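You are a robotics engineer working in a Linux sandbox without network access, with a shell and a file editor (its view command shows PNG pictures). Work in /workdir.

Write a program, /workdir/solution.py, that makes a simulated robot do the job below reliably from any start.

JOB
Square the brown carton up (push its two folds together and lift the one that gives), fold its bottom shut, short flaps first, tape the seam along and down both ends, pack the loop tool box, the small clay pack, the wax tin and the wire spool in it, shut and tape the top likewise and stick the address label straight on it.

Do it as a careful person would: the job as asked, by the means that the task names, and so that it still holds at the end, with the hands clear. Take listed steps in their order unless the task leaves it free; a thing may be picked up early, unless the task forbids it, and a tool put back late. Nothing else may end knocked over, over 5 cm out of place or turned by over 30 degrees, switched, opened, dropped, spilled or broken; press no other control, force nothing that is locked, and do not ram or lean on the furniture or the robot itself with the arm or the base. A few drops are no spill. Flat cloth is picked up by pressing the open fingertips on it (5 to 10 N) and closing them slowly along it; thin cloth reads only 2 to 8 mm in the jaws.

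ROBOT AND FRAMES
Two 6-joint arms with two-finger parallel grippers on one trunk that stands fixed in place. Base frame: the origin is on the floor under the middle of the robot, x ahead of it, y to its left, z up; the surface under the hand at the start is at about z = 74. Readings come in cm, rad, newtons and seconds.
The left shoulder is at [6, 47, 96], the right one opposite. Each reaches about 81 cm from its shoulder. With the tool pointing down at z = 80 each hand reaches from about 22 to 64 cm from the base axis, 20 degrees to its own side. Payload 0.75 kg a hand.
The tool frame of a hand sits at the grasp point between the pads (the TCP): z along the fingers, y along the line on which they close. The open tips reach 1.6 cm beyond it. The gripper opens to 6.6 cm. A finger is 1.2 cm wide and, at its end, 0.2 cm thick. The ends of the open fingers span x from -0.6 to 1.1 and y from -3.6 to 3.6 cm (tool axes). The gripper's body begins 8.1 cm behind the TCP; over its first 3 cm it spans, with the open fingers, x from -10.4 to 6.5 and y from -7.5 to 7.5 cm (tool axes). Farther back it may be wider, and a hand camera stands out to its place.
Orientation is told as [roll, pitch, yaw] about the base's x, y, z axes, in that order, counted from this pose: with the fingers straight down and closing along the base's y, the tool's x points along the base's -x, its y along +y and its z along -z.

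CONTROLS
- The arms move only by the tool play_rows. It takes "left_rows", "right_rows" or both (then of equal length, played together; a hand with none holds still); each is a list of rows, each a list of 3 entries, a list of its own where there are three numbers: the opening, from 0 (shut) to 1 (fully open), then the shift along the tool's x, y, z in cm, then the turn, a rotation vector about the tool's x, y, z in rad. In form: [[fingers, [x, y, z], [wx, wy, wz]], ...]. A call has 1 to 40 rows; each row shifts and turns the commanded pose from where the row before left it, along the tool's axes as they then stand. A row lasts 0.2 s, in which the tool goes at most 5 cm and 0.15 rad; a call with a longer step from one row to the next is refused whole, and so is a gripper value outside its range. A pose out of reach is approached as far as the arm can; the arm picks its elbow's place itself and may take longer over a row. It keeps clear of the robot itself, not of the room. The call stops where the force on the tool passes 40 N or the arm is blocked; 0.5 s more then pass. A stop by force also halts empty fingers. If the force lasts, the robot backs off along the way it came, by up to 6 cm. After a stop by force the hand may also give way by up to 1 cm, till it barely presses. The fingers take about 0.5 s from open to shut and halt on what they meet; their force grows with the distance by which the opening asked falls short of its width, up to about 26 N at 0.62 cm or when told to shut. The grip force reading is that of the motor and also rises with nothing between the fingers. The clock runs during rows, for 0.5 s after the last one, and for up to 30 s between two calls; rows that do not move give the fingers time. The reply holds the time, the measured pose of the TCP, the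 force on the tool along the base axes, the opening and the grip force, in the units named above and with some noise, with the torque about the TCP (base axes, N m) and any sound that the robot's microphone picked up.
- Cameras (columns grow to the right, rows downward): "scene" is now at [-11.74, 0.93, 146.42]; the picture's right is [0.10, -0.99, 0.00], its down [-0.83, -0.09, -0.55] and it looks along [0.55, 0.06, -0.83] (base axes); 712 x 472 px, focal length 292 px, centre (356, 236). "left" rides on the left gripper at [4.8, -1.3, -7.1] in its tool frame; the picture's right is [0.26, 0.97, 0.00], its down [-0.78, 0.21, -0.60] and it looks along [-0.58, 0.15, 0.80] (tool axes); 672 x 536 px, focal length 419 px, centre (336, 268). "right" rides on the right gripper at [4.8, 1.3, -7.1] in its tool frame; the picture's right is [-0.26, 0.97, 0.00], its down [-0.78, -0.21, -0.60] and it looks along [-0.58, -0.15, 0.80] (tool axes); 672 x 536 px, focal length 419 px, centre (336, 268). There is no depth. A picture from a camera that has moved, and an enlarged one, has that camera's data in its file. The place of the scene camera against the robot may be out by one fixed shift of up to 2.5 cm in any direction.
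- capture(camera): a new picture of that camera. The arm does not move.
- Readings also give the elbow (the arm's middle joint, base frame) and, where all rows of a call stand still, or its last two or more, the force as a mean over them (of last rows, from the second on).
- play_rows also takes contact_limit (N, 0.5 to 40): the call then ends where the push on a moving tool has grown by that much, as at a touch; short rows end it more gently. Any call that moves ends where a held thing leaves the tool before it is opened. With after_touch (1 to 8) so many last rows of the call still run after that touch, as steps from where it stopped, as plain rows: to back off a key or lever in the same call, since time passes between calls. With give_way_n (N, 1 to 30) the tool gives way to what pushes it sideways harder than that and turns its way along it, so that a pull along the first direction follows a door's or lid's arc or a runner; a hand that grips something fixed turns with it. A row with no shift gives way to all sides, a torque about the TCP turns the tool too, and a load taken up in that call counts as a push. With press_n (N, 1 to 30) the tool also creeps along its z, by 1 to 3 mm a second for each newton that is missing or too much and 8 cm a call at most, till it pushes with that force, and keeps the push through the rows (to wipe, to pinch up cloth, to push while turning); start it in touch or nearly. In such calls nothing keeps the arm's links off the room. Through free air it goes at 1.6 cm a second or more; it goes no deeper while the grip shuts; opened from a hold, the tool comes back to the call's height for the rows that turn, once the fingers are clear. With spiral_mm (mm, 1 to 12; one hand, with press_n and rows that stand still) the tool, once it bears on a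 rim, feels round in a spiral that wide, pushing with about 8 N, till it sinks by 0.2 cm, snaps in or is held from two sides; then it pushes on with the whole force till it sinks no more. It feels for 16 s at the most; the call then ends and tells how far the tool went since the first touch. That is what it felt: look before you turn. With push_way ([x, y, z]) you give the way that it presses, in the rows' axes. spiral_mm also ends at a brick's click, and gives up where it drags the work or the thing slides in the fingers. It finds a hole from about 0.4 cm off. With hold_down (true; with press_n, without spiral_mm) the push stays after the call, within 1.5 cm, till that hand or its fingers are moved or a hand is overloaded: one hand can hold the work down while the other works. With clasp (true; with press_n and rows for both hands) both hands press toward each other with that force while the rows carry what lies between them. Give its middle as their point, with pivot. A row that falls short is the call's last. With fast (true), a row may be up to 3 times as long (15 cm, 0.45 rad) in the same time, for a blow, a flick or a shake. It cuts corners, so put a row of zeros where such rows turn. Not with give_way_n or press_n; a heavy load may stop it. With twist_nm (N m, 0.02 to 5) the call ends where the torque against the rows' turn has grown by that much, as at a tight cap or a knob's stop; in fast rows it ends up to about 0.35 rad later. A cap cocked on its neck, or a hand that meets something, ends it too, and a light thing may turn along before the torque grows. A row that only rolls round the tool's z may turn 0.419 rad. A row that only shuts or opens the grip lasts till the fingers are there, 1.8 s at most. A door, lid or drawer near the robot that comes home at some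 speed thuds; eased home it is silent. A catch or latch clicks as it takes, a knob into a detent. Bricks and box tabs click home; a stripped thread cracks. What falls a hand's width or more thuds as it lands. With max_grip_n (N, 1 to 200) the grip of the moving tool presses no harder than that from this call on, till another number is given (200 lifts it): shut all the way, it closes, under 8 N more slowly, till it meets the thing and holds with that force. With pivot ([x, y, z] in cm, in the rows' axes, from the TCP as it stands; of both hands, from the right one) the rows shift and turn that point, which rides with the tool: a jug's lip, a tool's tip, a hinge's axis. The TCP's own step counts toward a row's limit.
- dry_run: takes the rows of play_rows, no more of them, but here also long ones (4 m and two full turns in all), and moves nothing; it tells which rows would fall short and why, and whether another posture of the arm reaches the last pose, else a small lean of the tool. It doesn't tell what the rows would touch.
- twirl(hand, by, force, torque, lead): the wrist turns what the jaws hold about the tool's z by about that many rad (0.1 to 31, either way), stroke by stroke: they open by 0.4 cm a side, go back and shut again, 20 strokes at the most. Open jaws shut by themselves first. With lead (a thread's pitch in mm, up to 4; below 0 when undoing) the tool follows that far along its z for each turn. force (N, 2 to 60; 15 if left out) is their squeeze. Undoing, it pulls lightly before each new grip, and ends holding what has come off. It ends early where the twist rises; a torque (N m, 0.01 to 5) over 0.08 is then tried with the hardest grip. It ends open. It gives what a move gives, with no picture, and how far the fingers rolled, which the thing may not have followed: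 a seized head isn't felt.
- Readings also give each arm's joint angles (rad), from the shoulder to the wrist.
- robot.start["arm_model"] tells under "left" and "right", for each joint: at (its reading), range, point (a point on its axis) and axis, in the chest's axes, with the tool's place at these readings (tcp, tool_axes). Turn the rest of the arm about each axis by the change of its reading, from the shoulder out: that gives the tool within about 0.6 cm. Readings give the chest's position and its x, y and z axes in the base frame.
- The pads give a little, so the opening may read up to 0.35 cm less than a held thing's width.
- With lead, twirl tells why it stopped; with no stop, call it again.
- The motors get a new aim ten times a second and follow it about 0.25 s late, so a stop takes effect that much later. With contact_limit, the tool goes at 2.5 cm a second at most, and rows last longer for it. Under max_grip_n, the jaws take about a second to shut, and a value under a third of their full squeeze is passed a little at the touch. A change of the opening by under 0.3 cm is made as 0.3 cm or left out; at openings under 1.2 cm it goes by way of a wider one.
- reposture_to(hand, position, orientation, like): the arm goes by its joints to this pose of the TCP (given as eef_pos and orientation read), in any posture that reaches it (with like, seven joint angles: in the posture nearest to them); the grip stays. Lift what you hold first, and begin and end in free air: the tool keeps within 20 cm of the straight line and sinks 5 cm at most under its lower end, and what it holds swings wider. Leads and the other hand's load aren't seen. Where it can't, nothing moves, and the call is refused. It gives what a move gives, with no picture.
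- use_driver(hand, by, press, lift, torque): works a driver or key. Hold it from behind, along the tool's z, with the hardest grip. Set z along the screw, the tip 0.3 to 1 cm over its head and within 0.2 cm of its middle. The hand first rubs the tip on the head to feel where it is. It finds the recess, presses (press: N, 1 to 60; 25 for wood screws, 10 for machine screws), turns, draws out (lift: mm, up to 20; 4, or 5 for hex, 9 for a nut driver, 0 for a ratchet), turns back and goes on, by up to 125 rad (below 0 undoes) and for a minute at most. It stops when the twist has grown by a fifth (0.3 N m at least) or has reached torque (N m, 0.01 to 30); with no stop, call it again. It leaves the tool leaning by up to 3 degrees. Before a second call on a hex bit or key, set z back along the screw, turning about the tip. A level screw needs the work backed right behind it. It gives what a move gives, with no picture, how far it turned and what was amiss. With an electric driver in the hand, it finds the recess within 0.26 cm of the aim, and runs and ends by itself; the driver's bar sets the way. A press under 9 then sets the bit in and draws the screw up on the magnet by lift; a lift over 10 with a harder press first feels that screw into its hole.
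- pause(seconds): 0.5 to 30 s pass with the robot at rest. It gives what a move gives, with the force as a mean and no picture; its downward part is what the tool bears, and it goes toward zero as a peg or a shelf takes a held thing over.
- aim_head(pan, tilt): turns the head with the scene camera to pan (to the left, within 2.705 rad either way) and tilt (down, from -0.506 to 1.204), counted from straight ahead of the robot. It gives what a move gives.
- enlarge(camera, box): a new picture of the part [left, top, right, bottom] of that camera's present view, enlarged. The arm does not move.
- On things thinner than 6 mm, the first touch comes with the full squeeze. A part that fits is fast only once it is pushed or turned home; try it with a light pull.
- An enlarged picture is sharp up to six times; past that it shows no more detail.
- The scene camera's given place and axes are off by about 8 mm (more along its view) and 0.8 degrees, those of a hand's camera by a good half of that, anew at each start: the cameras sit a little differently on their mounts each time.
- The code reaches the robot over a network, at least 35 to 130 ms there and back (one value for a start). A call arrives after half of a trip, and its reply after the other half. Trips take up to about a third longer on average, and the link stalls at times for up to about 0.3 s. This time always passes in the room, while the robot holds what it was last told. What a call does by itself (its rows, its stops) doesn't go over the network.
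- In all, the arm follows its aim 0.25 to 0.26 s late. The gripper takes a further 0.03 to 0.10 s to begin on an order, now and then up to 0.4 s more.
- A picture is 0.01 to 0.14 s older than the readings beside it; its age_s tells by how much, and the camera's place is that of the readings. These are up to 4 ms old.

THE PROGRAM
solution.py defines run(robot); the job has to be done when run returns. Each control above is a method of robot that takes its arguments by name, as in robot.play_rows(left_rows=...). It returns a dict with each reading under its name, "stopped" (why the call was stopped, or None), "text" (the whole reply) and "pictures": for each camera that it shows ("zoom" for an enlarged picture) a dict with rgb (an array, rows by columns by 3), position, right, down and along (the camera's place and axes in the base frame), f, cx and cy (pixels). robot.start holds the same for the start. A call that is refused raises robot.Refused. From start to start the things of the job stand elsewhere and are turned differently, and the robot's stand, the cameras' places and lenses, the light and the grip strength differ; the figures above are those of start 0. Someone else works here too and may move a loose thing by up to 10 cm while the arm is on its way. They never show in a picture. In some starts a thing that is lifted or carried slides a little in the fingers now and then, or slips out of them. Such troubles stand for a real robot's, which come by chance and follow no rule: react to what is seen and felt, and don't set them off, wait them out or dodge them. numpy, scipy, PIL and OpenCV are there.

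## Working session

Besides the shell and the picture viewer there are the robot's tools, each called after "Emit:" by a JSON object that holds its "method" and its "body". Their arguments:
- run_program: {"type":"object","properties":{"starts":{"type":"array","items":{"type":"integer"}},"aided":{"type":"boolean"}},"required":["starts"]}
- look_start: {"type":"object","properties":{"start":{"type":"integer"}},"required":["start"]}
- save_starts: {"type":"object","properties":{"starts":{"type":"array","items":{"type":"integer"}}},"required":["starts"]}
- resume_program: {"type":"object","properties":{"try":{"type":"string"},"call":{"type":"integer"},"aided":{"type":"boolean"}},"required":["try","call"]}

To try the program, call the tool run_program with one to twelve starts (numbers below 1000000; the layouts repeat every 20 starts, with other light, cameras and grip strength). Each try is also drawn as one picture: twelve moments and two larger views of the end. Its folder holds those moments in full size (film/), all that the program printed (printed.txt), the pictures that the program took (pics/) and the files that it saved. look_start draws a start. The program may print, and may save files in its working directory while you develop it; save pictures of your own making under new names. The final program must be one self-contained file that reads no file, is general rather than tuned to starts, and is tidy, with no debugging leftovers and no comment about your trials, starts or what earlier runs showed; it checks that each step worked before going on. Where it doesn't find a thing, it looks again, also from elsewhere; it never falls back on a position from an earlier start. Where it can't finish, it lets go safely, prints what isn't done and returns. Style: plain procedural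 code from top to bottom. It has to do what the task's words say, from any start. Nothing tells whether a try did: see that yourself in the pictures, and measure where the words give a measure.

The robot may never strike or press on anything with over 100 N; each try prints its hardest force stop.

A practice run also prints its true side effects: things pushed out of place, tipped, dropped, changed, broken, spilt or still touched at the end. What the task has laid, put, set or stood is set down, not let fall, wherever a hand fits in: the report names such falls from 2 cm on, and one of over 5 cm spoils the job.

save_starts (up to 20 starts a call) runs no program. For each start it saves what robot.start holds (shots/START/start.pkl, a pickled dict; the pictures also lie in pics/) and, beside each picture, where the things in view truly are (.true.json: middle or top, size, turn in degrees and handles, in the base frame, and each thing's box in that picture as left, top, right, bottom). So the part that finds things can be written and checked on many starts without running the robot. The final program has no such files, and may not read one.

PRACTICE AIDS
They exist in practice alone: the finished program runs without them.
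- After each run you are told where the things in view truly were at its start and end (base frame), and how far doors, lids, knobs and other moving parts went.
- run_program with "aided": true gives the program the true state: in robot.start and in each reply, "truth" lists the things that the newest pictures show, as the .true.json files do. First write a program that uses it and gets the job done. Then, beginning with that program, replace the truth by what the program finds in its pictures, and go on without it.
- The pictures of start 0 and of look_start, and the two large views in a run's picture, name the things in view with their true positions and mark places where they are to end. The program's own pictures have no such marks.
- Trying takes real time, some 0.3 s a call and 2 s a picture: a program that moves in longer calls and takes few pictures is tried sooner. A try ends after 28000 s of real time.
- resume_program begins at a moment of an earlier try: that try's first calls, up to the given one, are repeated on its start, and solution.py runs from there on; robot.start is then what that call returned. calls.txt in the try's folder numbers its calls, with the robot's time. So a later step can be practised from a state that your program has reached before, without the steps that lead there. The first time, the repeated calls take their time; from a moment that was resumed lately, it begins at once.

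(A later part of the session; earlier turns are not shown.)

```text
truly, at the start (base frame, cm): brown carton middle [50.0, -3.0, 74.2], turned -110.0 degrees; loop tool box middle [46.4, 32.8, 75.2], turned 85.0 degrees; brown carton inside top [46.0, -1.6, 81.8], turned -110.0 degrees; small clay pack middle [29.3, 13.8, 75.6], turned 82.0 degrees; wax tin middle [46.7, 15.9, 75.3], turned -165.0 degrees; wire spool middle [64.1, 35.3, 75.7], turned 173.0 degrees; address label middle [60.9, 23.7, 81.5], turned -104.0 degrees; brown carton back bottom flap middle [36.8, -14.3, 75.1], turned to 0.0 degrees (shut 90.0, open 0.0); brown carton back wall middle [45.0, -17.2, 75.1], turned to 178.0 degrees (shut 90.0, open 0.0); brown carton front bottom flap middle [41.8, -0.2, 74.2], turned to 0.0 degrees (shut 90.0, open 0.0); brown carton left bottom flap middle [43.4, 3.0, 74.8], turned to 0.0 degrees (shut 90.0, open 0.0); brown carton left wall middle [51.1, 0.3, 74.8], turned to 2.0 degrees (shut 90.0, open 0.0); brown carton back top flap middle [53.1, -20.1, 75.1], turned to 0.0 degrees (shut 90.0, open 0.0); brown carton front top flap middle [58.1, -5.9, 74.2], turned to 0.0 degrees (shut 90.0, open 0.0); brown carton left top flap middle [58.9, -2.5, 74.8], turned to 0.0 degrees (shut 90.0, open 0.0); red tape gun middle [48.4, -38.3, 76.9], turned 5.0 degrees
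truly, at the end (base frame, cm): loop tool box middle [46.4, 32.8, 75.2], turned 85.0 degrees; brown carton inside top [46.0, -1.6, 81.8], turned -110.0 degrees; small clay pack middle [33.8, 31.1, 75.6], turned 179.0 degrees; wax tin middle [46.7, 15.9, 75.3], turned -165.0 degrees; wire spool middle [64.1, 35.3, 75.7], turned 173.0 degrees; address label middle [60.9, 23.7, 81.5], turned -104.0 degrees; lid middle [46.0, 52.5, 84.6], turned -90.0 degrees; lid middle [46.0, -62.0, 84.6], turned -90.0 degrees; shellac tub middle [46.0, 52.5, 79.4], turned -90.0 degrees; clay slip tub middle [46.0, -62.0, 79.4], turned -90.0 degrees
truly, parts that move: brown carton back bottom flap turns from 90 (shut) to 0 (open) degrees: 0 at the start, 0 to 0 on the way, 0 at the end; brown carton back wall turns from 90 (shut) to 0 (open) degrees: 178 at the start, 178 to 178 on the way, 178 at the end; brown carton front bottom flap turns from 90 (shut) to 0 (open) degrees: 0 at the start, 0 to 0 on the way, 0 at the end; brown carton left bottom flap turns from 90 (shut) to 0 (open) degrees: 0 at the start, 0 to 0 on the way, 0 at the end; brown carton left wall turns from 90 (shut) to 0 (open) degrees: 2 at the start, 2 to 2 on the way, 2 at the end; brown carton back top flap turns from 90 (shut) to 0 (open) degrees: 0 at the start, 0 to 0 on the way, 0 at the end; brown carton front top flap turns from 90 (shut) to 0 (open) degrees: 0 at the start, 0 to 0 on the way, 0 at the end; brown carton left top flap turns from 90 (shut) to 0 (open) degrees: 0 at the start, 0 to 0 on the way, 0 at the end
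EXC sist(robot,*step)
                    ~~~~~~~^^^^^^^^^^^^^
  File "/workdir/dev/back.py", line 243, in persist
    if step(robot):
       ~~~~^^^^^^^
  File "/workdir/dev/hooks.py", line 81, in toss
    keep_=S['carton'].copy(); S['carton'][:3]=33.5,-10.5,11
          ~^^^^^^^^^^
KeyError: 'carton'

start 121: the program ran to its end; ended at 305 s after 171 calls; force stops 0; side effects: none; picture: runs/147_start121/film.png
truly, at the start (base frame, cm): brown carton middle [46.1, -10.1, 74.2], turned -80.0 degrees; loop tool box middle [43.2, 26.8, 75.2], turned 101.0 degrees; brown carton inside top [42.0, -10.8, 81.8], turned -80.0 degrees; small clay pack middle [36.1, 14.3, 75.6], turned -170.0 degrees; wax tin middle [32.1, 5.7, 75.3], turned -168.0 degrees; wire spool middle [56.7, 23.4, 75.7], turned 171.0 degrees; address label middle [59.7, 6.8, 81.5], turned -80.0 degrees; brown carton left bottom flap middle [37.4, -8.1, 74.8], turned to 0.0 degrees (shut 90.0, open 0.0); brown carton front bottom flap middle [37.6, -11.6, 74.2], turned to 0.0 degrees (shut 90.0, open 0.0); brown carton left wall middle [45.5, -6.7, 74.8], turned to 2.0 degrees (shut 90.0, open 0.0); lid middle [46.0, 42.5, 84.6], turned -90.0 degrees; brown carton back bottom flap middle [40.2, -26.4, 75.1], turned to 0.0 degrees (shut 90.0, open 0.0); brown carton left top flap middle [53.6, -5.2, 74.8], turned to 0.0 degrees (shut 90.0, open 0.0); shellac tub middle [46.0, 42.5, 79.4], turned -90.0 degrees; brown carton front top flap middle [54.6, -8.6, 74.2], turned to 0.0 degrees (shut 90.0, open 0.0); brown carton back wall middle [48.7, -24.9, 75.1], turned to 178.0 degrees (shut 90.0, open 0.0)
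truly, at the end (base frame, cm): brown carton middle [46.1, -10.1, 74.2], turned -80.0 degrees; loop tool box middle [43.2, 26.8, 75.2], turned 101.0 degrees; brown carton inside top [42.0, -10.8, 81.8], turned -80.0 degrees; small clay pack middle [34.5, 26.9, 75.6], turned 99.0 degrees; wax tin middle [48.1, 13.5, 75.3], turned -68.0 degrees; wire spool middle [56.7, 23.4, 75.7], turned 171.0 degrees; address label middle [59.7, 6.8, 81.5], turned -80.0 degrees; lid middle [46.0, 42.5, 84.6], turned -90.0 degrees; red tape gun middle [41.4, -53.7, 78.9], turned 23.0 degrees; lid middle [46.0, -72.0, 84.6], turned -90.0 degrees; shellac tub middle [46.0, 42.5, 79.4], turned -90.0 degrees; clay slip tub middle [46.0, -72.0, 79.4], turned -90.0 degrees
truly, parts that move: brown carton left bottom flap turns from 90 (shut) to 0 (open) degrees: 0 at the start, 0 to 0 on the way, 0 at the end; brown carton front bottom flap turns from 90 (shut) to 0 (open) degrees: 0 at the start, 0 to 0 on the way, 0 at the end; brown carton left wall turns from 90 (shut) to 0 (open) degrees: 2 at the start, 2 to 2 on the way, 2 at the end; brown carton back bottom flap turns from 90 (shut) to 0 (open) degrees: 0 at the start, 0 to 0 on the way, 0 at the end; brown carton left top flap turns from 90 (shut) to 0 (open) degrees: 0 at the start, 0 to 0 on the way, 0 at the end; brown carton front top flap turns from 90 (shut) to 0 (open) degrees: 0 at the start, 0 to 0 on the way, 0 at the end; brown carton back wall turns from 90 (shut) to 0 (open) degrees: 178 at the start, 178 to 178 on the way, 178 at the end; brown carton back top flap turns from 90 (shut) to 0 (open) degrees: 0 at the start, 0 to 0 on the way, 0 at the end
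While trying to flip: the gun's handle is not in the right hand
FAILED flip

start 123: the program ran to its end; ended at 326 s after 183 calls; force stops 0; side effects: none; picture: runs/147_start123/film.png
truly, at the start (base frame, cm): brown carton middle [45.1, -12.6, 74.2], turned -91.0 degrees; loop tool box middle [35.9, 27.5, 75.2], turned 18.0 degrees; brown carton inside top [40.9, -12.6, 81.8], turned -91.0 degrees; small clay pack middle [49.7, 19.0, 75.6], turned 4.0 degrees; wax tin middle [47.8, 9.2, 75.3], turned 6.0 degrees; wire spool middle [40.6, 11.6, 75.7], turned -81.0 degrees; address label middle [62.2, 13.9, 81.5], turned -90.0 degrees; lid middle [46.0, 42.5, 84.6], turned -90.0 degrees; shellac tub middle [46.0, 42.5, 79.4], turned -90.0 degrees; brown carton left bottom flap middle [36.9, -9.0, 74.8], turned to 0.0 degrees (shut 90.0, open 0.0); label feeder middle [64.8, 13.9, 77.7], turned -90.0 degrees; brown carton front bottom flap middle [36.5, -12.5, 74.2], turned to 0.0 degrees (shut 90.0, open 0.0); brown carton left wall middle [45.2, -9.1, 74.8], turned to 2.0 degrees (shut 90.0, open 0.0); brown carton back bottom flap middle [36.3, -27.5, 75.1], turned to 0.0 degrees (shut 90.0, open 0.0); brown carton left top flap middle [53.4, -9.2, 74.8], turned to 0.0 degrees (shut 90.0, open 0.0); brown carton back wall middle [45.0, -27.6, 75.1], turned to 178.0 degrees (shut 90.0, open 0.0)
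truly, at the end (base frame, cm): loop tool box middle [35.9, 27.5, 75.2], turned 18.0 degrees; brown carton inside top [40.9, -12.6, 81.8], turned -91.0 degrees; small clay pack middle [49.7, 19.0, 75.6], turned 4.0 degrees; wax tin middle [47.8, 9.2, 75.3], turned 6.0 degrees; wire spool middle [39.8, 14.8, 75.7], turned 159.0 degrees; address label middle [62.2, 13.9, 81.5], turned -90.0 degrees; lid middle [46.0, 42.5, 84.6], turned -90.0 degrees; lid middle [46.0, -72.0, 84.6], turned -90.0 degrees; shellac tub middle [46.0, 42.5, 79.4], turned -90.0 degrees; clay slip tub middle [46.0, -72.0, 79.4], turned -90.0 degrees; red tape gun middle [49.7, -48.9, 76.9], turned 21.0 degrees; brown carton right bottom flap middle [36.7, -31.0, 74.4], turned to -0.0 degrees (shut 90.0, open 0.0)
truly, parts that move: brown carton left bottom flap turns from 90 (shut) to 0 (open) degrees: 0 at the start, 0 to 0 on the way, 0 at the end; brown carton front bottom flap turns from 90 (shut) to 0 (open) degrees: 0 at the start, 0 to 0 on the way, 0 at the end; brown carton left wall turns from 90 (shut) to 0 (open) degrees: 2 at the start, 2 to 2 on the way, 2 at the end; brown carton back bottom flap turns from 90 (shut) to 0 (open) degrees: 0 at the start, 0 to 0 on the way, 0 at the end; brown carton left top flap turns from 90 (shut) to 0 (open) degrees: 0 at the start, 0 to 0 on the way, 0 at the end; brown carton back wall turns from 90 (shut) to 0 (open) degrees: 178 at the start, 178 to 178 on the way, 178 at the end; brown carton front top flap turns from 90 (shut) to 0 (open) degrees: 0 at the start, 0 to 0 on the way, 0 at the end; brown carton right bottom flap turns from 90 (shut) to 0 (open) degrees: -0 at the start, -0 to -0 on the way, -0 at the end
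EXC sist(robot,*step)
                    ~~~~~~~^^^^^^^^^^^^^
  File "/workdir/dev/back.py", line 243, in persist
    if step(robot):
       ~~~~^^^^^^^
  File "/workdir/dev/hooks.py", line 81, in toss
    keep_=S['carton'].copy(); S['carton'][:3]=33.5,-10.5,11
          ~^^^^^^^^^^
KeyError: 'carton'

start 126: the program ran to its end; ended at 214 s after 121 calls; force stops 0; side effects: none; picture: runs/147_start126/film.png
truly, at the start (base frame, cm): brown carton middle [43.0, -10.7, 74.2], turned -80.0 degrees; loop tool box middle [42.2, 18.3, 75.2], turned 100.0 degrees; brown carton inside top [38.9, -11.4, 81.8], turned -80.0 degrees; small clay pack middle [32.0, 14.1, 75.6], turned -54.0 degrees; wax tin middle [39.5, 36.2, 75.3], turned -137.0 degrees; wire spool middle [30.4, 30.6, 75.7], turned 36.0 degrees; address label middle [55.0, 20.1, 81.5], turned -83.0 degrees; lid middle [41.0, 47.5, 84.6], turned -90.0 degrees; brown carton left bottom flap middle [34.3, -8.7, 74.8], turned to 0.0 degrees (shut 90.0, open 0.0); brown carton left wall middle [42.4, -7.3, 74.8], turned to 2.0 degrees (shut 90.0, open 0.0); brown carton front bottom flap middle [34.5, -12.2, 74.2], turned to 0.0 degrees (shut 90.0, open 0.0); shellac tub middle [41.0, 47.5, 79.4], turned -90.0 degrees; brown carton left top flap middle [50.5, -5.8, 74.8], turned to 0.0 degrees (shut 90.0, open 0.0); brown carton front top flap middle [51.5, -9.2, 74.2], turned to 0.0 degrees (shut 90.0, open 0.0); label feeder middle [57.6, 20.4, 77.7], turned -83.0 degrees; brown carton back bottom flap middle [37.1, -27.0, 75.1], turned to 0.0 degrees (shut 90.0, open 0.0)
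truly, at the end (base frame, cm): brown carton middle [43.0, -10.7, 74.2], turned -80.0 degrees; loop tool box middle [42.2, 18.3, 75.2], turned 100.0 degrees; brown carton inside top [38.9, -11.4, 81.8], turned -80.0 degrees; small clay pack middle [50.7, 34.0, 75.6], turned -141.0 degrees; wax tin middle [39.5, 36.2, 75.3], turned -137.0 degrees; wire spool middle [30.4, 30.6, 75.7], turned 36.0 degrees; address label middle [55.0, 20.1, 81.5], turned -83.0 degrees; lid middle [41.0, 47.5, 84.6], turned -90.0 degrees; lid middle [41.0, -67.0, 84.6], turned -90.0 degrees; shellac tub middle [41.0, 47.5, 79.4], turned -90.0 degrees; clay slip tub middle [41.0, -67.0, 79.4], turned -90.0 degrees; red tape gun middle [43.4, -43.3, 76.9], turned 5.0 degrees
truly, parts that move: brown carton left bottom flap turns from 90 (shut) to 0 (open) degrees: 0 at the start, 0 to 0 on the way, 0 at the end; brown carton left wall turns from 90 (shut) to 0 (open) degrees: 2 at the start, 2 to 2 on the way, 2 at the end; brown carton front bottom flap turns from 90 (shut) to 0 (open) degrees: 0 at the start, 0 to 0 on the way, 0 at the end; brown carton left top flap turns from 90 (shut) to 0 (open) degrees: 0 at the start, 0 to 0 on the way, 0 at the end; brown carton front top flap turns from 90 (shut) to 0 (open) degrees: 0 at the start, 0 to 0 on the way, 0 at the end; brown carton back bottom flap turns from 90 (shut) to 0 (open) degrees: 0 at the start, 0 to 0 on the way, 0 at the end; brown carton back wall turns from 90 (shut) to 0 (open) degrees: 178 at the start, 178 to 178 on the way, 178 at the end; brown carton back top flap turns from 90 (shut) to 0 (open) degrees: 0 at the start, 0 to 0 on the way, 0 at the end
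EXC sist(robot,*step)
                    ~~~~~~~^^^^^^^^^^^^^
  File "/workdir/dev/back.py", line 243, in persist
    if step(robot):
       ~~~~^^^^^^^
  File "/workdir/dev/hooks.py", line 81, in toss
    keep_=S['carton'].copy(); S['carton'][:3]=33.5,-10.5,11
          ~^^^^^^^^^^
KeyError: 'carton'

start 127: the program ran to its end; ended at 246 s after 148 calls; force stops 0; side effects: none; picture: runs/147_start127/film.png
truly, at the start (base frame, cm): brown carton middle [40.6, -8.0, 74.2], turned -65.0 degrees; loop tool box middle [40.3, 17.1, 75.2], turned -104.0 degrees; brown carton inside top [36.8, -9.8, 81.8], turned -65.0 degrees; small clay pack middle [50.1, 35.8, 75.6], turned -172.0 degrees; wax tin middle [29.6, 9.2, 75.3], turned 97.0 degrees; wire spool middle [30.0, 25.2, 75.7], turned -90.0 degrees; address label middle [53.6, 18.5, 81.5], turned -54.0 degrees; brown carton left bottom flap middle [31.7, -8.3, 74.8], turned to 0.0 degrees (shut 90.0, open 0.0); brown carton front bottom flap middle [32.8, -11.7, 74.2], turned to 0.0 degrees (shut 90.0, open 0.0); brown carton left wall middle [39.1, -4.9, 74.8], turned to 2.0 degrees (shut 90.0, open 0.0); label feeder middle [55.7, 20.1, 77.7], turned -54.0 degrees; brown carton left top flap middle [46.6, -1.4, 74.8], turned to 0.0 degrees (shut 90.0, open 0.0); brown carton back bottom flap middle [39.1, -25.3, 75.1], turned to 0.0 degrees (shut 90.0, open 0.0); brown carton front top flap middle [48.4, -4.4, 74.2], turned to 0.0 degrees (shut 90.0, open 0.0); brown carton back wall middle [46.9, -21.6, 75.1], turned to 178.0 degrees (shut 90.0, open 0.0); lid middle [41.0, 47.5, 84.6], turned -90.0 degrees
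truly, at the end (base frame, cm): brown carton middle [40.6, -8.0, 74.2], turned -65.0 degrees; loop tool box middle [41.6, 21.8, 75.2], turned -120.0 degrees; brown carton inside top [36.8, -9.8, 81.8], turned -65.0 degrees; small clay pack middle [50.1, 35.8, 75.6], turned -172.0 degrees; wax tin middle [37.5, 31.1, 75.3], turned 150.0 degrees; wire spool middle [30.0, 25.2, 75.7], turned -90.0 degrees; address label middle [53.6, 18.5, 81.5], turned -54.0 degrees; lid middle [41.0, 47.5, 84.6], turned -90.0 degrees; lid middle [41.0, -67.0, 84.6], turned -90.0 degrees; shellac tub middle [41.0, 47.5, 79.4], turned -90.0 degrees; clay slip tub middle [41.0, -67.0, 79.4], turned -90.0 degrees; red tape gun middle [43.4, -43.3, 76.9], turned 5.0 degrees
truly, parts that move: brown carton left bottom flap turns from 90 (shut) to 0 (open) degrees: 0 at the start, 0 to 0 on the way, 0 at the end; brown carton front bottom flap turns from 90 (shut) to 0 (open) degrees: 0 at the start, 0 to 0 on the way, 0 at the end; brown carton left wall turns from 90 (shut) to 0 (open) degrees: 2 at the start, 2 to 2 on the way, 2 at the end; brown carton left top flap turns from 90 (shut) to 0 (open) degrees: 0 at the start, 0 to 0 on the way, 0 at the end; brown carton back bottom flap turns from 90 (shut) to 0 (open) degrees: 0 at the start, 0 to 0 on the way, 0 at the end; brown carton front top flap turns from 90 (shut) to 0 (open) degrees: 0 at the start, 0 to 0 on the way, 0 at the end; brown carton back wall turns from 90 (shut) to 0 (open) degrees: 178 at the start, 178 to 178 on the way, 178 at the end; brown carton back top flap turns from 90 (shut) to 0 (open) degrees: 0 at the start, 0 to 0 on the way, 0 at the end
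EXC sist(robot,*step)
                    ~~~~~~~^^^^^^^^^^^^^
  File "/workdir/dev/back.py", line 243, in persist
    if step(robot):
       ~~~~^^^^^^^
  File "/workdir/dev/hooks.py", line 81, in toss
    keep_=S['carton'].copy(); S['carton'][:3]=33.5,-10.5,11
          ~^^^^^^^^^^
KeyError: 'carton'

start 129: the program ran to its end; ended at 487 s after 330 calls; force stops 7, the hardest at 56 N; side effects: none; picture: runs/147_start129/film.png
truly, at the start (base frame, cm): loop tool box middle [33.8, 10.9, 75.2], turned 12.0 degrees; brown carton inside top [33.6, -12.7, 81.8], turned -76.0 degrees; small clay pack middle [58.3, 37.4, 75.6], turned -20.0 degrees; wax tin middle [38.6, 20.4, 75.3], turned 109.0 degrees; wire spool middle [34.5, 31.1, 75.7], turned 176.0 degrees; address label middle [49.4, 16.7, 81.5], turned -65.0 degrees; brown carton left wall middle [36.8, -8.3, 74.8], turned to 2.0 degrees (shut 90.0, open 0.0); brown carton left bottom flap middle [28.8, -10.2, 74.8], turned to 0.0 degrees (shut 90.0, open 0.0); brown carton left top flap middle [44.8, -6.3, 74.8], turned to 0.0 degrees (shut 90.0, open 0.0); brown carton front bottom flap middle [29.3, -13.7, 74.2], turned to 0.0 degrees (shut 90.0, open 0.0); brown carton front top flap middle [46.0, -9.6, 74.2], turned to 0.0 degrees (shut 90.0, open 0.0); lid middle [41.0, 47.5, 84.6], turned -90.0 degrees; brown carton back wall middle [41.2, -26.2, 75.1], turned to 178.0 degrees (shut 90.0, open 0.0); brown carton back bottom flap middle [32.8, -28.3, 75.1], turned to 0.0 degrees (shut 90.0, open 0.0); label feeder middle [51.8, 17.8, 77.7], turned -65.0 degrees; brown carton back top flap middle [49.6, -24.2, 75.1], turned to 0.0 degrees (shut 90.0, open 0.0)
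truly, at the end (base frame, cm): brown carton middle [37.6, -11.7, 74.2], turned -76.0 degrees; loop tool box middle [27.7, 43.3, 75.2], turned 79.0 degrees; brown carton inside top [33.5, -12.7, 81.8], turned -76.0 degrees; small clay pack middle [58.3, 37.4, 75.6], turned -20.0 degrees; wax tin middle [38.6, 20.4, 75.3], turned 109.0 degrees; wire spool middle [34.5, 31.1, 75.7], turned 176.0 degrees; address label middle [49.4, 16.7, 81.5], turned -65.0 degrees; lid middle [41.0, 47.5, 84.6], turned -90.0 degrees; lid middle [41.0, -67.0, 84.6], turned -90.0 degrees; shellac tub middle [41.0, 47.5, 79.4], turned -90.0 degrees; clay slip tub middle [41.0, -67.0, 79.4], turned -90.0 degrees; red tape gun middle [46.5, -49.4, 76.7], turned 23.0 degrees; brown carton right bottom flap middle [34.0, -31.6, 74.4], turned to -0.0 degrees (shut 90.0, open 0.0); brown carton back bottom flap middle [32.8, -28.3, 75.1], turned to 0.0 degrees (shut 90.0, open 0.0)
truly, parts that move: brown carton left wall turns from 90 (shut) to 0 (open) degrees: 2 at the start, 2 to 2 on the way, 2 at the end; brown carton left bottom flap turns from 90 (shut) to 0 (open) degrees: 0 at the start, 0 to 0 on the way, 0 at the end; brown carton left top flap turns from 90 (shut) to 0 (open) degrees: 0 at the start, 0 to 0 on the way, 0 at the end; brown carton front bottom flap turns from 90 (shut) to 0 (open) degrees: 0 at the start, 0 to 0 on the way, 0 at the end; brown carton front top flap turns from 90 (shut) to 0 (open) degrees: 0 at the start, 0 to 0 on the way, 0 at the end; brown carton back wall turns from 90 (shut) to 0 (open) degrees: 178 at the start, 178 to 178 on the way, 178 at the end; brown carton back bottom flap turns from 90 (shut) to 0 (open) degrees: 0 at the start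, 0 to 0 on the way, 0 at the end; brown carton back top flap turns from 90 (shut) to 0 (open) degrees: 0 at the start, 0 to 0 on the way, 0 at the end
While trying to leave the tape gun lying in its place: stopped in row 4 (right hand): the force on the tool passed its limit at 53 N (the readings are from after the stop); the commanded pose is now the measured one
While trying to leave the tape gun lying in its place: stopped in row 2 (right hand): the force on the tool passed its limit at 43 N (the readings are from after the stop); the commanded pose is now the measured one
While trying to leave the tape gun lying in its place: stopped in row 3 (right hand): the force on the tool passed its limit at 47 N (the readings are from after the stop); the commanded pose is now the measured one
While trying to leave the tape gun lying in its place: stopped in row 3 (right hand): the force on the tool passed its limit at 46 N (the readings are from after the stop); the commanded pose is now the measured one
While trying to leave the tape gun lying in its place: stopped in row 3 (right hand): the force on the tool passed its limit at 53 N (the readings are from after the stop); the commanded pose is now the measured one
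While trying to leave the tape gun lying in its place: stopped in row 3 (right hand): the force on the tool passed its limit at 45 N (the readings are from after the stop); the commanded pose is now the measured one
While trying to leave the tape gun lying in its place: stopped in row 3 (right hand): the force on the tool passed its limit at 56 N (the readings are from after the stop); the commanded pose is now the measured one
FAILED leave the tape gun lying in its place

start 131: the program ran to its end; ended at 740 s after 459 calls; force stops 0; side effects: none; picture: runs/147_start131/film.png
truly, at the start (base frame, cm): brown carton middle [41.9, -7.4, 74.2], turned -70.0 degrees; loop tool box middle [61.0, 6.2, 75.2], turned 21.0 degrees; brown carton inside top [37.9, -8.8, 81.8], turned -70.0 degrees; small clay pack middle [39.3, 14.4, 75.6], turned 167.0 degrees; wax tin middle [47.5, 24.2, 75.3], turned 33.0 degrees; wire spool middle [41.5, 35.9, 75.7], turned -100.0 degrees; address label middle [64.5, 23.0, 81.5], turned -105.0 degrees; brown carton left bottom flap middle [32.9, -6.8, 74.8], turned to 0.0 degrees (shut 90.0, open 0.0); brown carton front bottom flap middle [33.7, -10.3, 74.2], turned to 0.0 degrees (shut 90.0, open 0.0); brown carton left wall middle [40.7, -4.1, 74.8], turned to 2.0 degrees (shut 90.0, open 0.0); brown carton left top flap middle [48.4, -1.3, 74.8], turned to 0.0 degrees (shut 90.0, open 0.0); brown carton back bottom flap middle [38.7, -24.4, 75.1], turned to 0.0 degrees (shut 90.0, open 0.0); brown carton front top flap middle [50.0, -4.5, 74.2], turned to 0.0 degrees (shut 90.0, open 0.0); brown carton back wall middle [46.9, -21.5, 75.1], turned to 178.0 degrees (shut 90.0, open 0.0); brown carton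 back top flap middle [55.0, -18.6, 75.1], turned to 0.0 degrees (shut 90.0, open 0.0); lid middle [51.0, 47.5, 84.6], turned -90.0 degrees
truly, at the end (base frame, cm): loop tool box middle [58.7, 11.3, 75.2], turned -20.0 degrees; brown carton inside top [37.9, -8.8, 81.9], turned -70.0 degrees; small clay pack middle [44.8, 15.4, 75.6], turned 160.0 degrees; wax tin middle [47.5, 24.2, 75.3], turned 33.0 degrees; wire spool middle [41.5, 35.9, 75.7], turned -100.0 degrees; address label middle [64.5, 23.0, 81.5], turned -105.0 degrees; red tape gun middle [52.6, -40.8, 76.9], turned -29.0 degrees; brown carton back bottom flap middle [38.7, -24.4, 75.1], turned to 0.5 degrees (shut 90.0, open 0.0); brown carton back wall middle [46.9, -21.5, 75.1], turned to 178.0 degrees (shut 90.0, open 0.0); lid middle [51.0, -67.0, 84.6], turned -90.0 degrees; brown carton back top flap middle [55.0, -18.6, 75.1], turned to 0.0 degrees (shut 90.0, open 0.0); clay slip tub middle [51.0, -67.0, 79.4], turned -90.0 degrees; lid middle [51.0, 47.5, 84.6], turned -90.0 degrees; brown carton front bottom flap middle [33.7, -10.2, 74.2], turned to -0.0 degrees (shut 90.0, open 0.0); shellac tub middle [51.0, 47.5, 79.4], turned -90.0 degrees; brown carton left bottom flap middle [32.9, -6.8, 74.8], turned to 0.0 degrees (shut 90.0, open 0.0)
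truly, parts that move: brown carton left bottom flap turns from 90 (shut) to 0 (open) degrees: 0 at the start, 0 to 0 on the way, 0 at the end; brown carton front bottom flap turns from 90 (shut) to 0 (open) degrees: 0 at the start, 0 to 0 on the way, -0 at the end; brown carton left wall turns from 90 (shut) to 0 (open) degrees: 2 at the start, 2 to 2 on the way, 2 at the end; brown carton left top flap turns from 90 (shut) to 0 (open) degrees: 0 at the start, 0 to 0 on the way, 0 at the end; brown carton back bottom flap turns from 90 (shut) to 0 (open) degrees: 0 at the start, 0 to 0.5 on the way, 0.5 at the end; brown carton front top flap turns from 90 (shut) to 0 (open) degrees: 0 at the start, 0 to 0 on the way, 0 at the end; brown carton back wall turns from 90 (shut) to 0 (open) degrees: 178 at the start, 178 to 178 on the way, 178 at the end; brown carton back top flap turns from 90 (shut) to 0 (open) degrees: 0 at the start, 0 to 0 on the way, 0 at the end
While trying to leave the tape gun lying in its place: the tape gun does not tip over
FAILED leave the tape gun lying in its place

start 133: the program ran to its end; ended at 498 s after 310 calls; force stops 7, the hardest at 58 N; side effects: none; picture: runs/147_start133/film.png
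truly, at the start (base frame, cm): brown carton middle [42.2, -6.5, 74.2], turned -59.0 degrees; loop tool box middle [55.9, 34.5, 75.2], turned 171.0 degrees; brown carton inside top [38.6, -8.6, 81.8], turned -59.0 degrees; small clay pack middle [44.7, 14.4, 75.6], turned 60.0 degrees; wax tin middle [33.1, 19.7, 75.3], turned -53.0 degrees; wire spool middle [32.7, 39.3, 75.7], turned 145.0 degrees; address label middle [60.5, 21.2, 81.5], turned -94.0 degrees; lid middle [46.0, 47.5, 84.6], turned -90.0 degrees; shellac tub middle [46.0, 47.5, 79.4], turned -90.0 degrees; brown carton left bottom flap middle [33.3, -7.7, 74.8], turned to 0.0 degrees (shut 90.0, open 0.0); brown carton front bottom flap middle [34.8, -10.9, 74.2], turned to 0.0 degrees (shut 90.0, open 0.0); brown carton left wall middle [40.4, -3.5, 74.8], turned to 2.0 degrees (shut 90.0, open 0.0); label feeder middle [63.1, 21.0, 77.7], turned -94.0 degrees; brown carton left top flap middle [47.5, 0.7, 74.8], turned to 0.0 degrees (shut 90.0, open 0.0); brown carton back bottom flap middle [42.4, -23.8, 75.1], turned to 0.0 degrees (shut 90.0, open 0.0); brown carton front top flap middle [49.6, -2.1, 74.2], turned to 0.0 degrees (shut 90.0, open 0.0)
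truly, at the end (base frame, cm): brown carton middle [42.2, -6.5, 74.2], turned -59.0 degrees; loop tool box middle [55.9, 34.5, 75.2], turned 171.0 degrees; brown carton inside top [38.6, -8.6, 81.8], turned -59.0 degrees; small clay pack middle [44.7, 14.4, 75.6], turned 60.0 degrees; wax tin middle [33.1, 19.7, 75.3], turned -53.0 degrees; wire spool middle [32.7, 39.3, 75.7], turned 145.0 degrees; address label middle [60.5, 21.2, 81.5], turned -94.0 degrees; lid middle [46.0, 47.5, 84.6], turned -90.0 degrees; lid middle [46.0, -67.0, 84.6], turned -90.0 degrees; shellac tub middle [46.0, 47.5, 79.4], turned -90.0 degrees; clay slip tub middle [46.0, -67.0, 79.4], turned -90.0 degrees; red tape gun middle [48.4, -49.7, 76.7], turned 17.0 degrees
truly, parts that move: brown carton left bottom flap turns from 90 (shut) to 0 (open) degrees: 0 at the start, 0 to 0 on the way, 0 at the end; brown carton front bottom flap turns from 90 (shut) to 0 (open) degrees: 0 at the start, 0 to 0 on the way, 0 at the end; brown carton left wall turns from 90 (shut) to 0 (open) degrees: 2 at the start, 2 to 2 on the way, 2 at the end; brown carton left top flap turns from 90 (shut) to 0 (open) degrees: 0 at the start, 0 to 0 on the way, 0 at the end; brown carton back bottom flap turns from 90 (shut) to 0 (open) degrees: 0 at the start, 0 to 0 on the way, 0 at the end; brown carton front top flap turns from 90 (shut) to 0 (open) degrees: 0 at the start, 0 to 0 on the way, 0 at the end; brown carton back wall turns from 90 (shut) to 0 (open) degrees: 178 at the start, 178 to 178 on the way, 178 at the end; brown carton back top flap turns from 90 (shut) to 0 (open) degrees: 0 at the start, 0 to 0 on the way, 0 at the end
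While trying to leave the tape gun lying in its place: stopped in row 4 (right hand): the force on the tool passed its limit at 53 N (the readings are from after the stop); the commanded pose is now the measured one
While trying to leave the tape gun lying in its place: stopped in row 4 (right hand): the force on the tool passed its limit at 49 N (the readings are from after the stop); the commanded pose is now the measured one
While trying to leave the tape gun lying in its place: stopped in row 3 (right hand): the force on the tool passed its limit at 58 N (the readings are from after the stop); the commanded pose is now the measured one
While trying to leave the tape gun lying in its place: stopped in row 3 (right hand): the force on the tool passed its limit at 49 N (the readings are from after the stop); the commanded pose is now the measured one
While trying to leave the tape gun lying in its place: stopped in row 4 (right hand): the force on the tool passed its limit at 52 N (the readings are from after the stop); the commanded pose is now the measured one
While trying to leave the tape gun lying in its place: stopped in row 4 (right hand): the force on the tool passed its limit at 50 N (the readings are from after the stop); the commanded pose is now the measured one
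While trying to leave the tape gun lying in its place: stopped in row 3 (right hand): the force on the tool passed its limit at 45 N (the readings are from after the stop); the commanded pose is now the measured one
FAILED leave the tape gun lying in its place

start 138: the program ran to its end; ended at 362 s after 200 calls; force stops 2, the hardest at 40 N; side effects: none; picture: runs/147_start138/film.png
truly, at the start (base frame, cm): brown carton middle [41.4, -12.8, 74.2], turned -88.0 degrees; loop tool box middle [44.2, 18.0, 75.2], turned 78.0 degrees; brown carton inside top [37.2, -12.9, 81.8], turned -88.0 degrees; small clay pack middle [33.1, 5.3, 75.6], turned -74.0 degrees; wax tin middle [33.5, 16.5, 75.3], turned -65.0 degrees; wire spool middle [61.2, 26.7, 75.7], turned -144.0 degrees; address label middle [60.3, 8.8, 81.5], turned -62.0 degrees; brown carton left bottom flap middle [33.0, -9.5, 74.8], turned to 0.0 degrees (shut 90.0, open 0.0); brown carton front bottom flap middle [32.7, -13.1, 74.2], turned to 0.0 degrees (shut 90.0, open 0.0); brown carton left wall middle [41.2, -9.3, 74.8], turned to 2.0 degrees (shut 90.0, open 0.0); brown carton back bottom flap middle [33.3, -28.0, 75.1], turned to 0.0 degrees (shut 90.0, open 0.0); brown carton left top flap middle [49.5, -9.0, 74.8], turned to 0.0 degrees (shut 90.0, open 0.0); lid middle [46.0, 42.5, 84.6], turned -90.0 degrees; brown carton back wall middle [41.9, -27.7, 75.1], turned to 178.0 degrees (shut 90.0, open 0.0); brown carton front top flap middle [50.0, -12.5, 74.2], turned to 0.0 degrees (shut 90.0, open 0.0); shellac tub middle [46.0, 42.5, 79.4], turned -90.0 degrees
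truly, at the end (base frame, cm): brown carton middle [41.4, -12.8, 74.2], turned -88.0 degrees; loop tool box middle [44.2, 18.0, 75.2], turned 78.0 degrees; brown carton inside top [37.2, -12.9, 81.8], turned -88.0 degrees; small clay pack middle [33.7, 33.2, 75.6], turned -179.0 degrees; wax tin middle [35.9, 23.6, 75.3], turned 114.0 degrees; wire spool middle [61.2, 26.7, 75.7], turned -144.0 degrees; address label middle [60.3, 8.8, 81.5], turned -62.0 degrees; lid middle [46.0, 42.5, 84.6], turned -90.0 degrees; lid middle [46.0, -72.0, 84.6], turned -90.0 degrees; shellac tub middle [46.0, 42.5, 79.4], turned -90.0 degrees; red tape gun middle [47.2, -51.4, 76.7], turned -18.0 degrees; clay slip tub middle [46.0, -72.0, 79.4], turned -90.0 degrees; brown carton right bottom flap middle [33.8, -31.5, 74.4], turned to -0.0 degrees (shut 90.0, open 0.0); brown carton back bottom flap middle [33.3, -28.0, 75.1], turned to 0.0 degrees (shut 90.0, open 0.0)
truly, parts that move: brown carton left bottom flap turns from 90 (shut) to 0 (open) degrees: 0 at the start, 0 to 0 on the way, 0 at the end; brown carton front bottom flap turns from 90 (shut) to 0 (open) degrees: 0 at the start, 0 to 0 on the way, 0 at the end; brown carton left wall turns from 90 (shut) to 0 (open) degrees: 2 at the start, 2 to 2 on the way, 2 at the end; brown carton back bottom flap turns from 90 (shut) to 0 (open) degrees: 0 at the start, 0 to 0 on the way, 0 at the end; brown carton left top flap turns from 90 (shut) to 0 (open) degrees: 0 at the start, 0 to 0 on the way, 0 at the end; brown carton back wall turns from 90 (shut) to 0 (open) degrees: 178 at the start, 178 to 178 on the way, 178 at the end; brown carton front top flap turns from 90 (shut) to 0 (open) degrees: 0 at the start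, 0 to 0 on the way, 0 at the end; brown carton back top flap turns from 90 (shut) to 0 (open) degrees: 0 at the start, 0 to 0 on the way, 0 at the end
While trying to flip: stopped in row 8 (right hand): the force on the tool passed its limit at 40 N (the readings are from after the stop); the commanded pose is now the measured one
FAILED flip
```

```bash
cd /workdir && for s in 129 131; do echo "=== $s"; sed -n '/done 2 make/,$p' runs/147_start$s/log.txt | grep -v "TEXT" | cut -c1-200 | head -64; done
```

```text
=== 129
== done 2 make room tries 2 call 105 t 185.7 gun [43.4, -43.3] 5.0 [[41.0, -67.0]]
[112] gun 0.82 [0. 0.] [ 47.4 -41.6   6. ] next 0.52 err [ 0.2  0.2 -0. ] 5.0 0
flip to [ 48. -46.  19.] 1
== done 3 flip tries 1 call 135 t 242.1 gun [47.1, -51.1] 19.0 [[41.0, -67.0]]
[142] gun 0.31 [  0. 180.] [  39.   -53.8 -173.2] next -2.84 err [-3.8 -3.7 -0.3] 18.0 175
[142] note replace 3 1 0 0 2.3
  [148] STOP stopped in row 4 (right hand): the force on the tool passed its limit at 53 N (the readings are from after the stop); the commanded pose is now the me
[148] MISHAP stopped in row 4 (right hand): the force on the tool passed its limit at 53 N (the readings are from after the stop); the commanded pose is now the measured one
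[148] at l tip [ 24.8  55.1 108.8] e [0.  0.1 0.4] er [ 0. -1. -0.] F [-0.  0. -1.] w 5.11 q [-0.4 -0.5  1.9  0.   1.7 -0.4]
[148] at r tip [ 51.4 -55.5  79.2] e [ 0.7 -0.4  4.3] er [-0. -2.  1.] F [ 0.  0. 18.] w 5.3 q [-0.2  0.6  1.6  0.   0.9 -0.3]
where replace_gun:447 < tidy_gun:463
[170] gun 0.33 [  0. 180.] [  39.2  -53.5 -171.4] next -2.82 err [-3.7 -3.4 -0.3] 20.0 176
[170] note replace 3 1 0 0 2.3
  [175] STOP stopped in row 2 (right hand): the force on the tool passed its limit at 43 N (the readings are from after the stop); the commanded pose is now the me
[175] MISHAP stopped in row 2 (right hand): the force on the tool passed its limit at 43 N (the readings are from after the stop); the commanded pose is now the measured one
[175] at l tip [ 24.7  55.  108.3] e [-0.  -0.  -0.1] er [ 0.  0. -0.] F [-0. -0.  1.] w 6.08 q [-0.4 -0.5  1.9 -0.   1.7 -0.4]
[175] at r tip [ 51.3 -54.6  79.7] e [ 0.4 -0.2  0.8] er [-0. -1.  0.] F [1. 1. 6.] w 5.26 q [-0.2  0.6  1.6  0.   0.9 -0.3]
where settle:332 < approach:49 < replace_gun:446 < tidy_gun:463
[197] gun 0.34 [  0. 180.] [  39.   -53.5 -170.2] next -2.74 err [-3.9 -3.6 -0.3] 20.0 176
[197] note replace 3 1 0 0 2.3
  [203] STOP stopped in row 3 (right hand): the force on the tool passed its limit at 47 N (the readings are from after the stop); the commanded pose is now the me
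[203] MISHAP stopped in row 3 (right hand): the force on the tool passed its limit at 47 N (the readings are from after the stop); the commanded pose is now the measured one
[203] at l tip [ 24.8  55.  108.7] e [0.1 0.  0.3] er [ 0. -0. -0.] F [ 1. -0.  0.] w 6.59 q [-0.4 -0.5  1.9 -0.   1.7 -0.4]
[203] at r tip [ 51.1 -54.4  79.7] e [ 0.5 -0.3  4.8] er [-0. -1.  0.] F [-1.  0.  5.] w 5.3 q [-0.2  0.6  1.6 -0.   0.9 -0.3]
where replace_gun:447 < tidy_gun:463
[225] gun 0.32 [  0. 180.] [  39.4  -53.5 -169.5] next -2.76 err [-3.5 -3.7 -0.3] 21.0 176
[225] note replace 3 1 0 0 2.3
  [231] STOP stopped in row 3 (right hand): the force on the tool passed its limit at 46 N (the readings are from after the stop); the commanded pose is now the me
[231] MISHAP stopped in row 3 (right hand): the force on the tool passed its limit at 46 N (the readings are from after the stop); the commanded pose is now the measured one
[231] at l tip [ 24.7  55.  108.2] e [-0.   0.  -0.2] er [-0.  0.  0.] F [1. 0. 1.] w 6.59 q [-0.4 -0.5  1.9  0.   1.7 -0.4]
[231] at r tip [ 51.6 -54.1  79.8] e [ 0.5 -0.1  4.9] er [-0. -2.  0.] F [ 0. -0.  3.] w 5.3 q [-0.2  0.6  1.6  0.   0.9 -0.3]
where replace_gun:447 < tidy_gun:463
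[253] gun 0.34 [  0. 180.] [  39.2  -53.  -171. ] next -3.1 err [-3.6 -3.5 -0.3] 22.0 176
[253] note replace 3 1 0 0 2.3
  [259] STOP stopped in row 3 (right hand): the force on the tool passed its limit at 53 N (the readings are from after the stop); the commanded pose is now the me
[259] MISHAP stopped in row 3 (right hand): the force on the tool passed its limit at 53 N (the readings are from after the stop); the commanded pose is now the measured one
[259] at l tip [ 24.8  55.  108.6] e [0.1 0.  0.2] er [ 0. -0.  0.] F [ 1.  0. -0.] w 6.59 q [-0.4 -0.5  1.9 -0.   1.7 -0.4]
[259] at r tip [ 51.5 -54.3  79.8] e [ 0.5 -0.4  4.8] er [-1. -2.  0.] F [-1. -0.  0.] w 5.26 q [-0.2  0.6  1.6 -0.   0.9 -0.3]
where replace_gun:447 < tidy_gun:463
[281] gun 0.32 [  0. 180.] [  39.   -53.2 -167.2] next -3.03 err [-3.5 -3.8 -0.3] 23.0 176
[281] note replace 3 1 0 0 2.3
  [287] STOP stopped in row 3 (right hand): the force on the tool passed its limit at 45 N (the readings are from after the stop); the commanded pose is now the me
[287] MISHAP stopped in row 3 (right hand): the force on the tool passed its limit at 45 N (the readings are from after the stop); the commanded pose is now the measured one
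[287] at l tip [ 24.7  55.  108.4] e [-0.   0.  -0.1] er [-0.  0.  0.] F [1. 0. 1.] w 6.59 q [-0.4 -0.5  1.9  0.   1.7 -0.4]
[287] at r tip [ 51.1 -53.6  79.7] e [ 0.4 -0.3  4.8] er [-0. -2.  0.] F [-1.  1.  6.] w 5.26 q [-0.1  0.5  1.6 -0.   0.9 -0.4]
where replace_gun:447 < tidy_gun:463
[309] gun 0.33 [  0. 180.] [  39.1  -53.  -168. ] next -3.58 err [-3.4 -3.7 -0.3] 23.0 176
[309] note replace 3 1 0 0 2.3
  [315] STOP stopped in row 3 (right hand): the force on the tool passed its limit at 56 N (the readings are from after the stop); the commanded pose is now the me
[315] MISHAP stopped in row 3 (right hand): the force on the tool passed its limit at 56 N (the readings are from after the stop); the commanded pose is now the measured one
[315] at l tip [ 24.8  55.  108.7] e [0.1 0.  0.2] er [ 0. -0. -0.] F [ 2. -0.  2.] w 6.59 q [-0.4 -0.5  1.9 -0.   1.7 -0.4]
[315] at r tip [ 51.2 -53.5  79.7] e [ 0.4 -0.3  4.8] er [-0. -2. -0.] F [-3.  1.  2.] w 5.26 q [-0.1  0.5  1.6  0.   0.9 -0.4]
where replace_gun:447 < tidy_gun:463
== FAILED 4 leave the tape gun lying in its place tries 7 call 330 t 486.5 gun [46.5, -49.4] 23.0 [[41.0, -67.0]]
=== 131
== done 2 make room tries 3 call 138 t 243.6 gun [53.4, -43.3] 5.0 [[51.0, -67.0]]
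[145] gun 0.78 [0. 0.] [ 56.6 -42.    5.2] next 0.44
flip to [ 50. -47. -22.] 1
== done 3 flip tries 1 call 168 t 302.1 gun [46.8, -50.1] -23.0 [[51.0, -67.0]]
[175] gun 0.71 [  0. 180.] [ 49.2 -52.  -23.2] next -0.32 err [-0.8 -0.1 -0.4] -23.0 174
[175] note replace 3 1 0 -35 1.6
[182] gripped r tip [ 40.  -45.2  74.9] e [ 0.2 -0.  -0. ] er [-0. -0.  0.] F [3. 0. 2.] w 2.18 q [ 0.1  0.4  2.2 -0.   0.6 -2.7]
[184]   lay [ 40. -45. 106.] lean 1 e [ 0.1 -0.2 -0.6] er 1 F [-0. -0. -7.] 2.18 (127, [[51.0, -67.0]])
[187]   lay [ 50. -41. 105.] lean 1 e [ 0.  -0.2 -0.3] er 1 F [-8. -1. -7.] 2.18 (127, [[51.0, -67.0]])
[189]   lay [ 50. -41. 101.] lean 18 e [ 0.  -0.2 -0.3] er 0 F [-9. -1. -7.] 2.18 (133, [[51.0, -67.0]])
[191]   lay [ 51. -42. 101.] lean 14 e [-0.1 -0.1 -0.7] er 1 F [ 9.  2. -2.] 2.18 (101, [[51.0, -67.0]])
[193]   lay [ 53. -43. 100.] lean 39 e [-0.2 -0.2 -1. ] er 2 F [ 7.  1. -3.] 2.18 (77, [[51.0, -67.0]])
[195]   lay [ 53. -43.  97.] lean 39 e [-0.1 -0.1 -0.4] er 1 F [ 1. -0. -1.] 2.18 (76, [[51.0, -67.0]])
[197]   lay [ 51. -42.  98.] lean 35 e [ 0.5 -0.4  1.8] er 3 F [ 6. -0.  9.] 2.18 (80, [[51.0, -67.0]])
[199]   lay [ 50. -41.  97.] lean 32 e [ 1.7 -0.5  4. ] er 8 F [ 7.  2. 38.] 2.28 (81, [[51.0, -67.0]])
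[200] MISHAP the tape gun does not tip over
[200] at l tip [ 24.4  55.2 108.3] e [-0.3  0.2 -0.2] er [0. 0. 0.] F [ 1. -0.  0.] w 5.13 q [-0.4 -0.5  1.9 -0.   1.7 -0.4]
[200] at r tip [ 50.8 -41.1  95.7] e [ 1.7 -0.5  4. ] er [-2. -6.  4.] F [ 7.  2. 38.] w 2.28 q [ 0.3  0.1  1.9 -0.5  0.8  1. ]
where lay_gun:426 < replace_gun:454 < tidy_gun:463
[205]   lay [ 50. -41. 105.] lean 0 e [ 0.   0.  -0.4] er 0 F [-7. -0. -8.] 2.18 (112, [[51.0, -67.0]])
[207]   lay [ 50. -41. 101.] lean 18 e [ 0.1 -0.2 -0.3] er 1 F [-10.   0.  -8.] 2.18 (128, [[51.0, -67.0]])
[209]   lay [ 52. -42. 101.] lean 14 e [ 0.2 -0.  -0.8] er 1 F [ 9.  2. -2.] 2.18 (96, [[51.0, -67.0]])
[211]   lay [ 53. -43. 100.] lean 39 e [-0.1 -0.  -1. ] er 2 F [ 7.  2. -3.] 2.18 (71, [[51.0, -67.0]])
[213]   lay [ 53. -43.  97.] lean 39 e [-0.1  0.1 -0.4] er 1 F [ 0.  1. -1.] 2.18 (71, [[51.0, -67.0]])
[215]   lay [ 51. -42.  97.] lean 34 e [ 0.3 -0.2  0.9] er 2 F [6. 0. 5.] 2.18 (69, [[51.0, -67.0]])
[217]   lay [ 49. -40.  93.] lean 25 e [-0.   0.1  0.3] er 1 F [-1.  1.  5.] 2.21 (49, [[51.0, -67.0]])
[219]   lay [ 47. -39.  89.] lean 18 e [-0.1  0.   0.1] er 1 F [-0.  2.  4.] 2.18 
[220]   lay [ 45. -39.  84.] lean 9 e [-0.   0.1  0. ] er 0 F [-0.  1.  2.] 2.18 
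[221]   lay [ 46. -38.  78.] lean 2 e [0.6 0.1 1.2] er 2 F [-12.  -0.  20.] 2.18 
[243] gun 0.74 [0. 0.] [ 56.  -41.6 -31.1] next 0.59
[243] note replace 3 -1 0 -35 1.1
[249] gripped r tip [ 44.9 -38.   75.3] e [-0. -0.  0.] er [ 0. -0. -0.] F [2. 0. 9.] w 2.18 q [ 0.2  0.5  1.9  0.   0.7 -2.4]
[251]   lay [ 45. -38. 106.] lean 1 e [-0.   0.2 -0.6] er 1 F [-2. -1. -8.] 2.18 (57, [[51.0, -67.0]])
[254]   lay [ 50. -41. 105.] lean 1 e [-0.   0.3 -0.3] er 1 F [-8. -1. -8.] 2.18 (57, [[51.0, -67.0]])
[256]   lay [ 50. -41. 101.] lean 18 e [-0.1  0.1 -0.2] er 0 F [-9. -1. -7.] 2.18 (75, [[51.0, -67.0]])
[258]   lay [ 52. -42. 100.] lean 13 e [-0.   0.1 -1. ] er 2 F [ 8.  2. -4.] 2.21 (63, [[51.0, -67.0]])
[260]   lay [ 53. -43. 100.] lean 39 e [-0.   0.  -1.1] er 2 F [ 7.  2. -3.] 2.18 (58, [[51.0, -67.0]])
[262]   lay [ 53. -43.  97.] lean 39 e [-0.2  0.1 -0.5] er 1 F [ 2. -1. -1.] 2.18 (57, [[51.0, -67.0]])
[264]   lay [ 51. -42.  95.] lean 32 e [-0.  -0.1 -0.3] er 1 F [ 6.  1. -2.] 2.18 (64, [[51.0, -67.0]])
[266]   lay [ 48. -40.  93.] lean 25 e [-0.1  0.2  0.3] er 1 F [-1.  1.  4.] 2.18 (53, [[51.0, -67.0]])
[268]   lay [ 47. -39.  89.] lean 18 e [-0.   0.1  0.1] er 1 F [1. 2. 2.] 2.18 
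[269]   lay [ 45. -39.  84.] lean 9 e [-0.1  0.1  0. ] er 0 F [1. 2. 2.] 2.18 
[270]   lay [ 45. -38.  77.] lean 0 e [-0.1 -0.   0.2] er 0 F [-5.  0.  1.] 2.18 
[280] gun 0.73 [0. 0.] [ 56.2 -41.8 -29.6] next 0.58
[280] note replace 3 1 0 -35 1.5
[285] gripped r tip [ 44.7 -38.2  75.2] e [ 0. -0. -0.] er [ 0.  0. -0.] F [2. 2. 9.] w 2.18 q [0.2 0.5 1.9 0.  0.7 0.7]
[287]   lay [ 45. -38. 106.] lean 2 e [ 0.2  0.1 -0.7] er 2 F [-1. -0. -7.] 2.18 (61, [[51.0, -67.0]])
[290]   lay [ 50. -41. 105.] lean 1 e [-0.2  0.2 -0.3] er 1 F [-8. -1. -8.] 2.18 (62, [[51.0, -67.0]])
[292]   lay [ 50. -41. 101.] lean 18 e [-0.   0.1 -0.2] er 1 F [-10.  -1.  -8.] 2.18 (79, [[51.0, -67.0]])
[294]   lay [ 51. -42. 100.] lean 14 e [-0.2  0.1 -0.9] er 2 F [ 9.  1. -3.] 2.21 (66, [[51.0, -67.0]])
[296]   lay [ 53. -43. 100.] lean 39 e [-0.2  0.  -1. ] er 2 F [ 9.  2. -4.] 2.18 (64, [[51.0, -67.0]])
[298]   lay [ 53. -43.  97.] lean 39 e [-0.3  0.  -0.4] er 1 F [ 1.  1. -2.] 2.18 (64, [[51.0, -67.0]])
[300]   lay [ 51. -42.  96.] lean 33 e [-0.1 -0.   0.1] er 1 F [ 6.  1. -0.] 2.18 (62, [[51.0, -67.0]])
[302]   lay [ 48. -40.  93.] lean 25 e [-0.2  0.1  0.3] er 1 F [-0.  0.  5.] 2.18 (50, [[51.0, -67.0]])
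[304]   lay [ 47. -39.  89.] lean 17 e [-0.1  0.3  0.1] er 0 F [-1.  1.  4.] 2.18 
[305]   lay [ 45. -39.  84.] lean 9 e [-0.   0.1  0.1] er 0 F [0. 1. 2.] 2.18 
[306]   lay [ 45. -38.  77.] lean 0 e [-0.1  0.   0.1] er 0 F [-5. -1.  2.] 2.18 
[316] gun 0.75 [0. 0.] [ 56.4 -41.8 -29.6] next 0.58
[316] note replace 3 1 0 -35 1.5
[323] gripped r tip [ 44.9 -38.2  75.2] e [ 0.1 -0.  -0. ] er [ 0. -0. -0.] F [-0.  1.  6.] w 2.18 q [0.2 0.5 1.9 0.  0.7 0.7]
[325]   lay [ 45. -38. 106.] lean 1 e [ 0.1  0.1 -0.6] er 1 F [-1. -0. -7.] 2.18 (60, [[51.0, -67.0]])
[328]   lay [ 50. -41. 105.] lean 1 e [-0.3  0.1 -0.2] er 1 F [-8. -2. -8.] 2.18 (60, [[51.0, -67.0]])
[330]   lay [ 50. -41. 101.] lean 18 e [-0.2  0.1 -0.3] er 0 F [-9.  0. -6.] 2.18 (77, [[51.0, -67.0]])
[332]   lay [ 51. -42. 100.] lean 14 e [-0.2  0.1 -0.8] er 2 F [ 9.  1. -3.] 2.18 (64, [[51.0, -67.0]])
```

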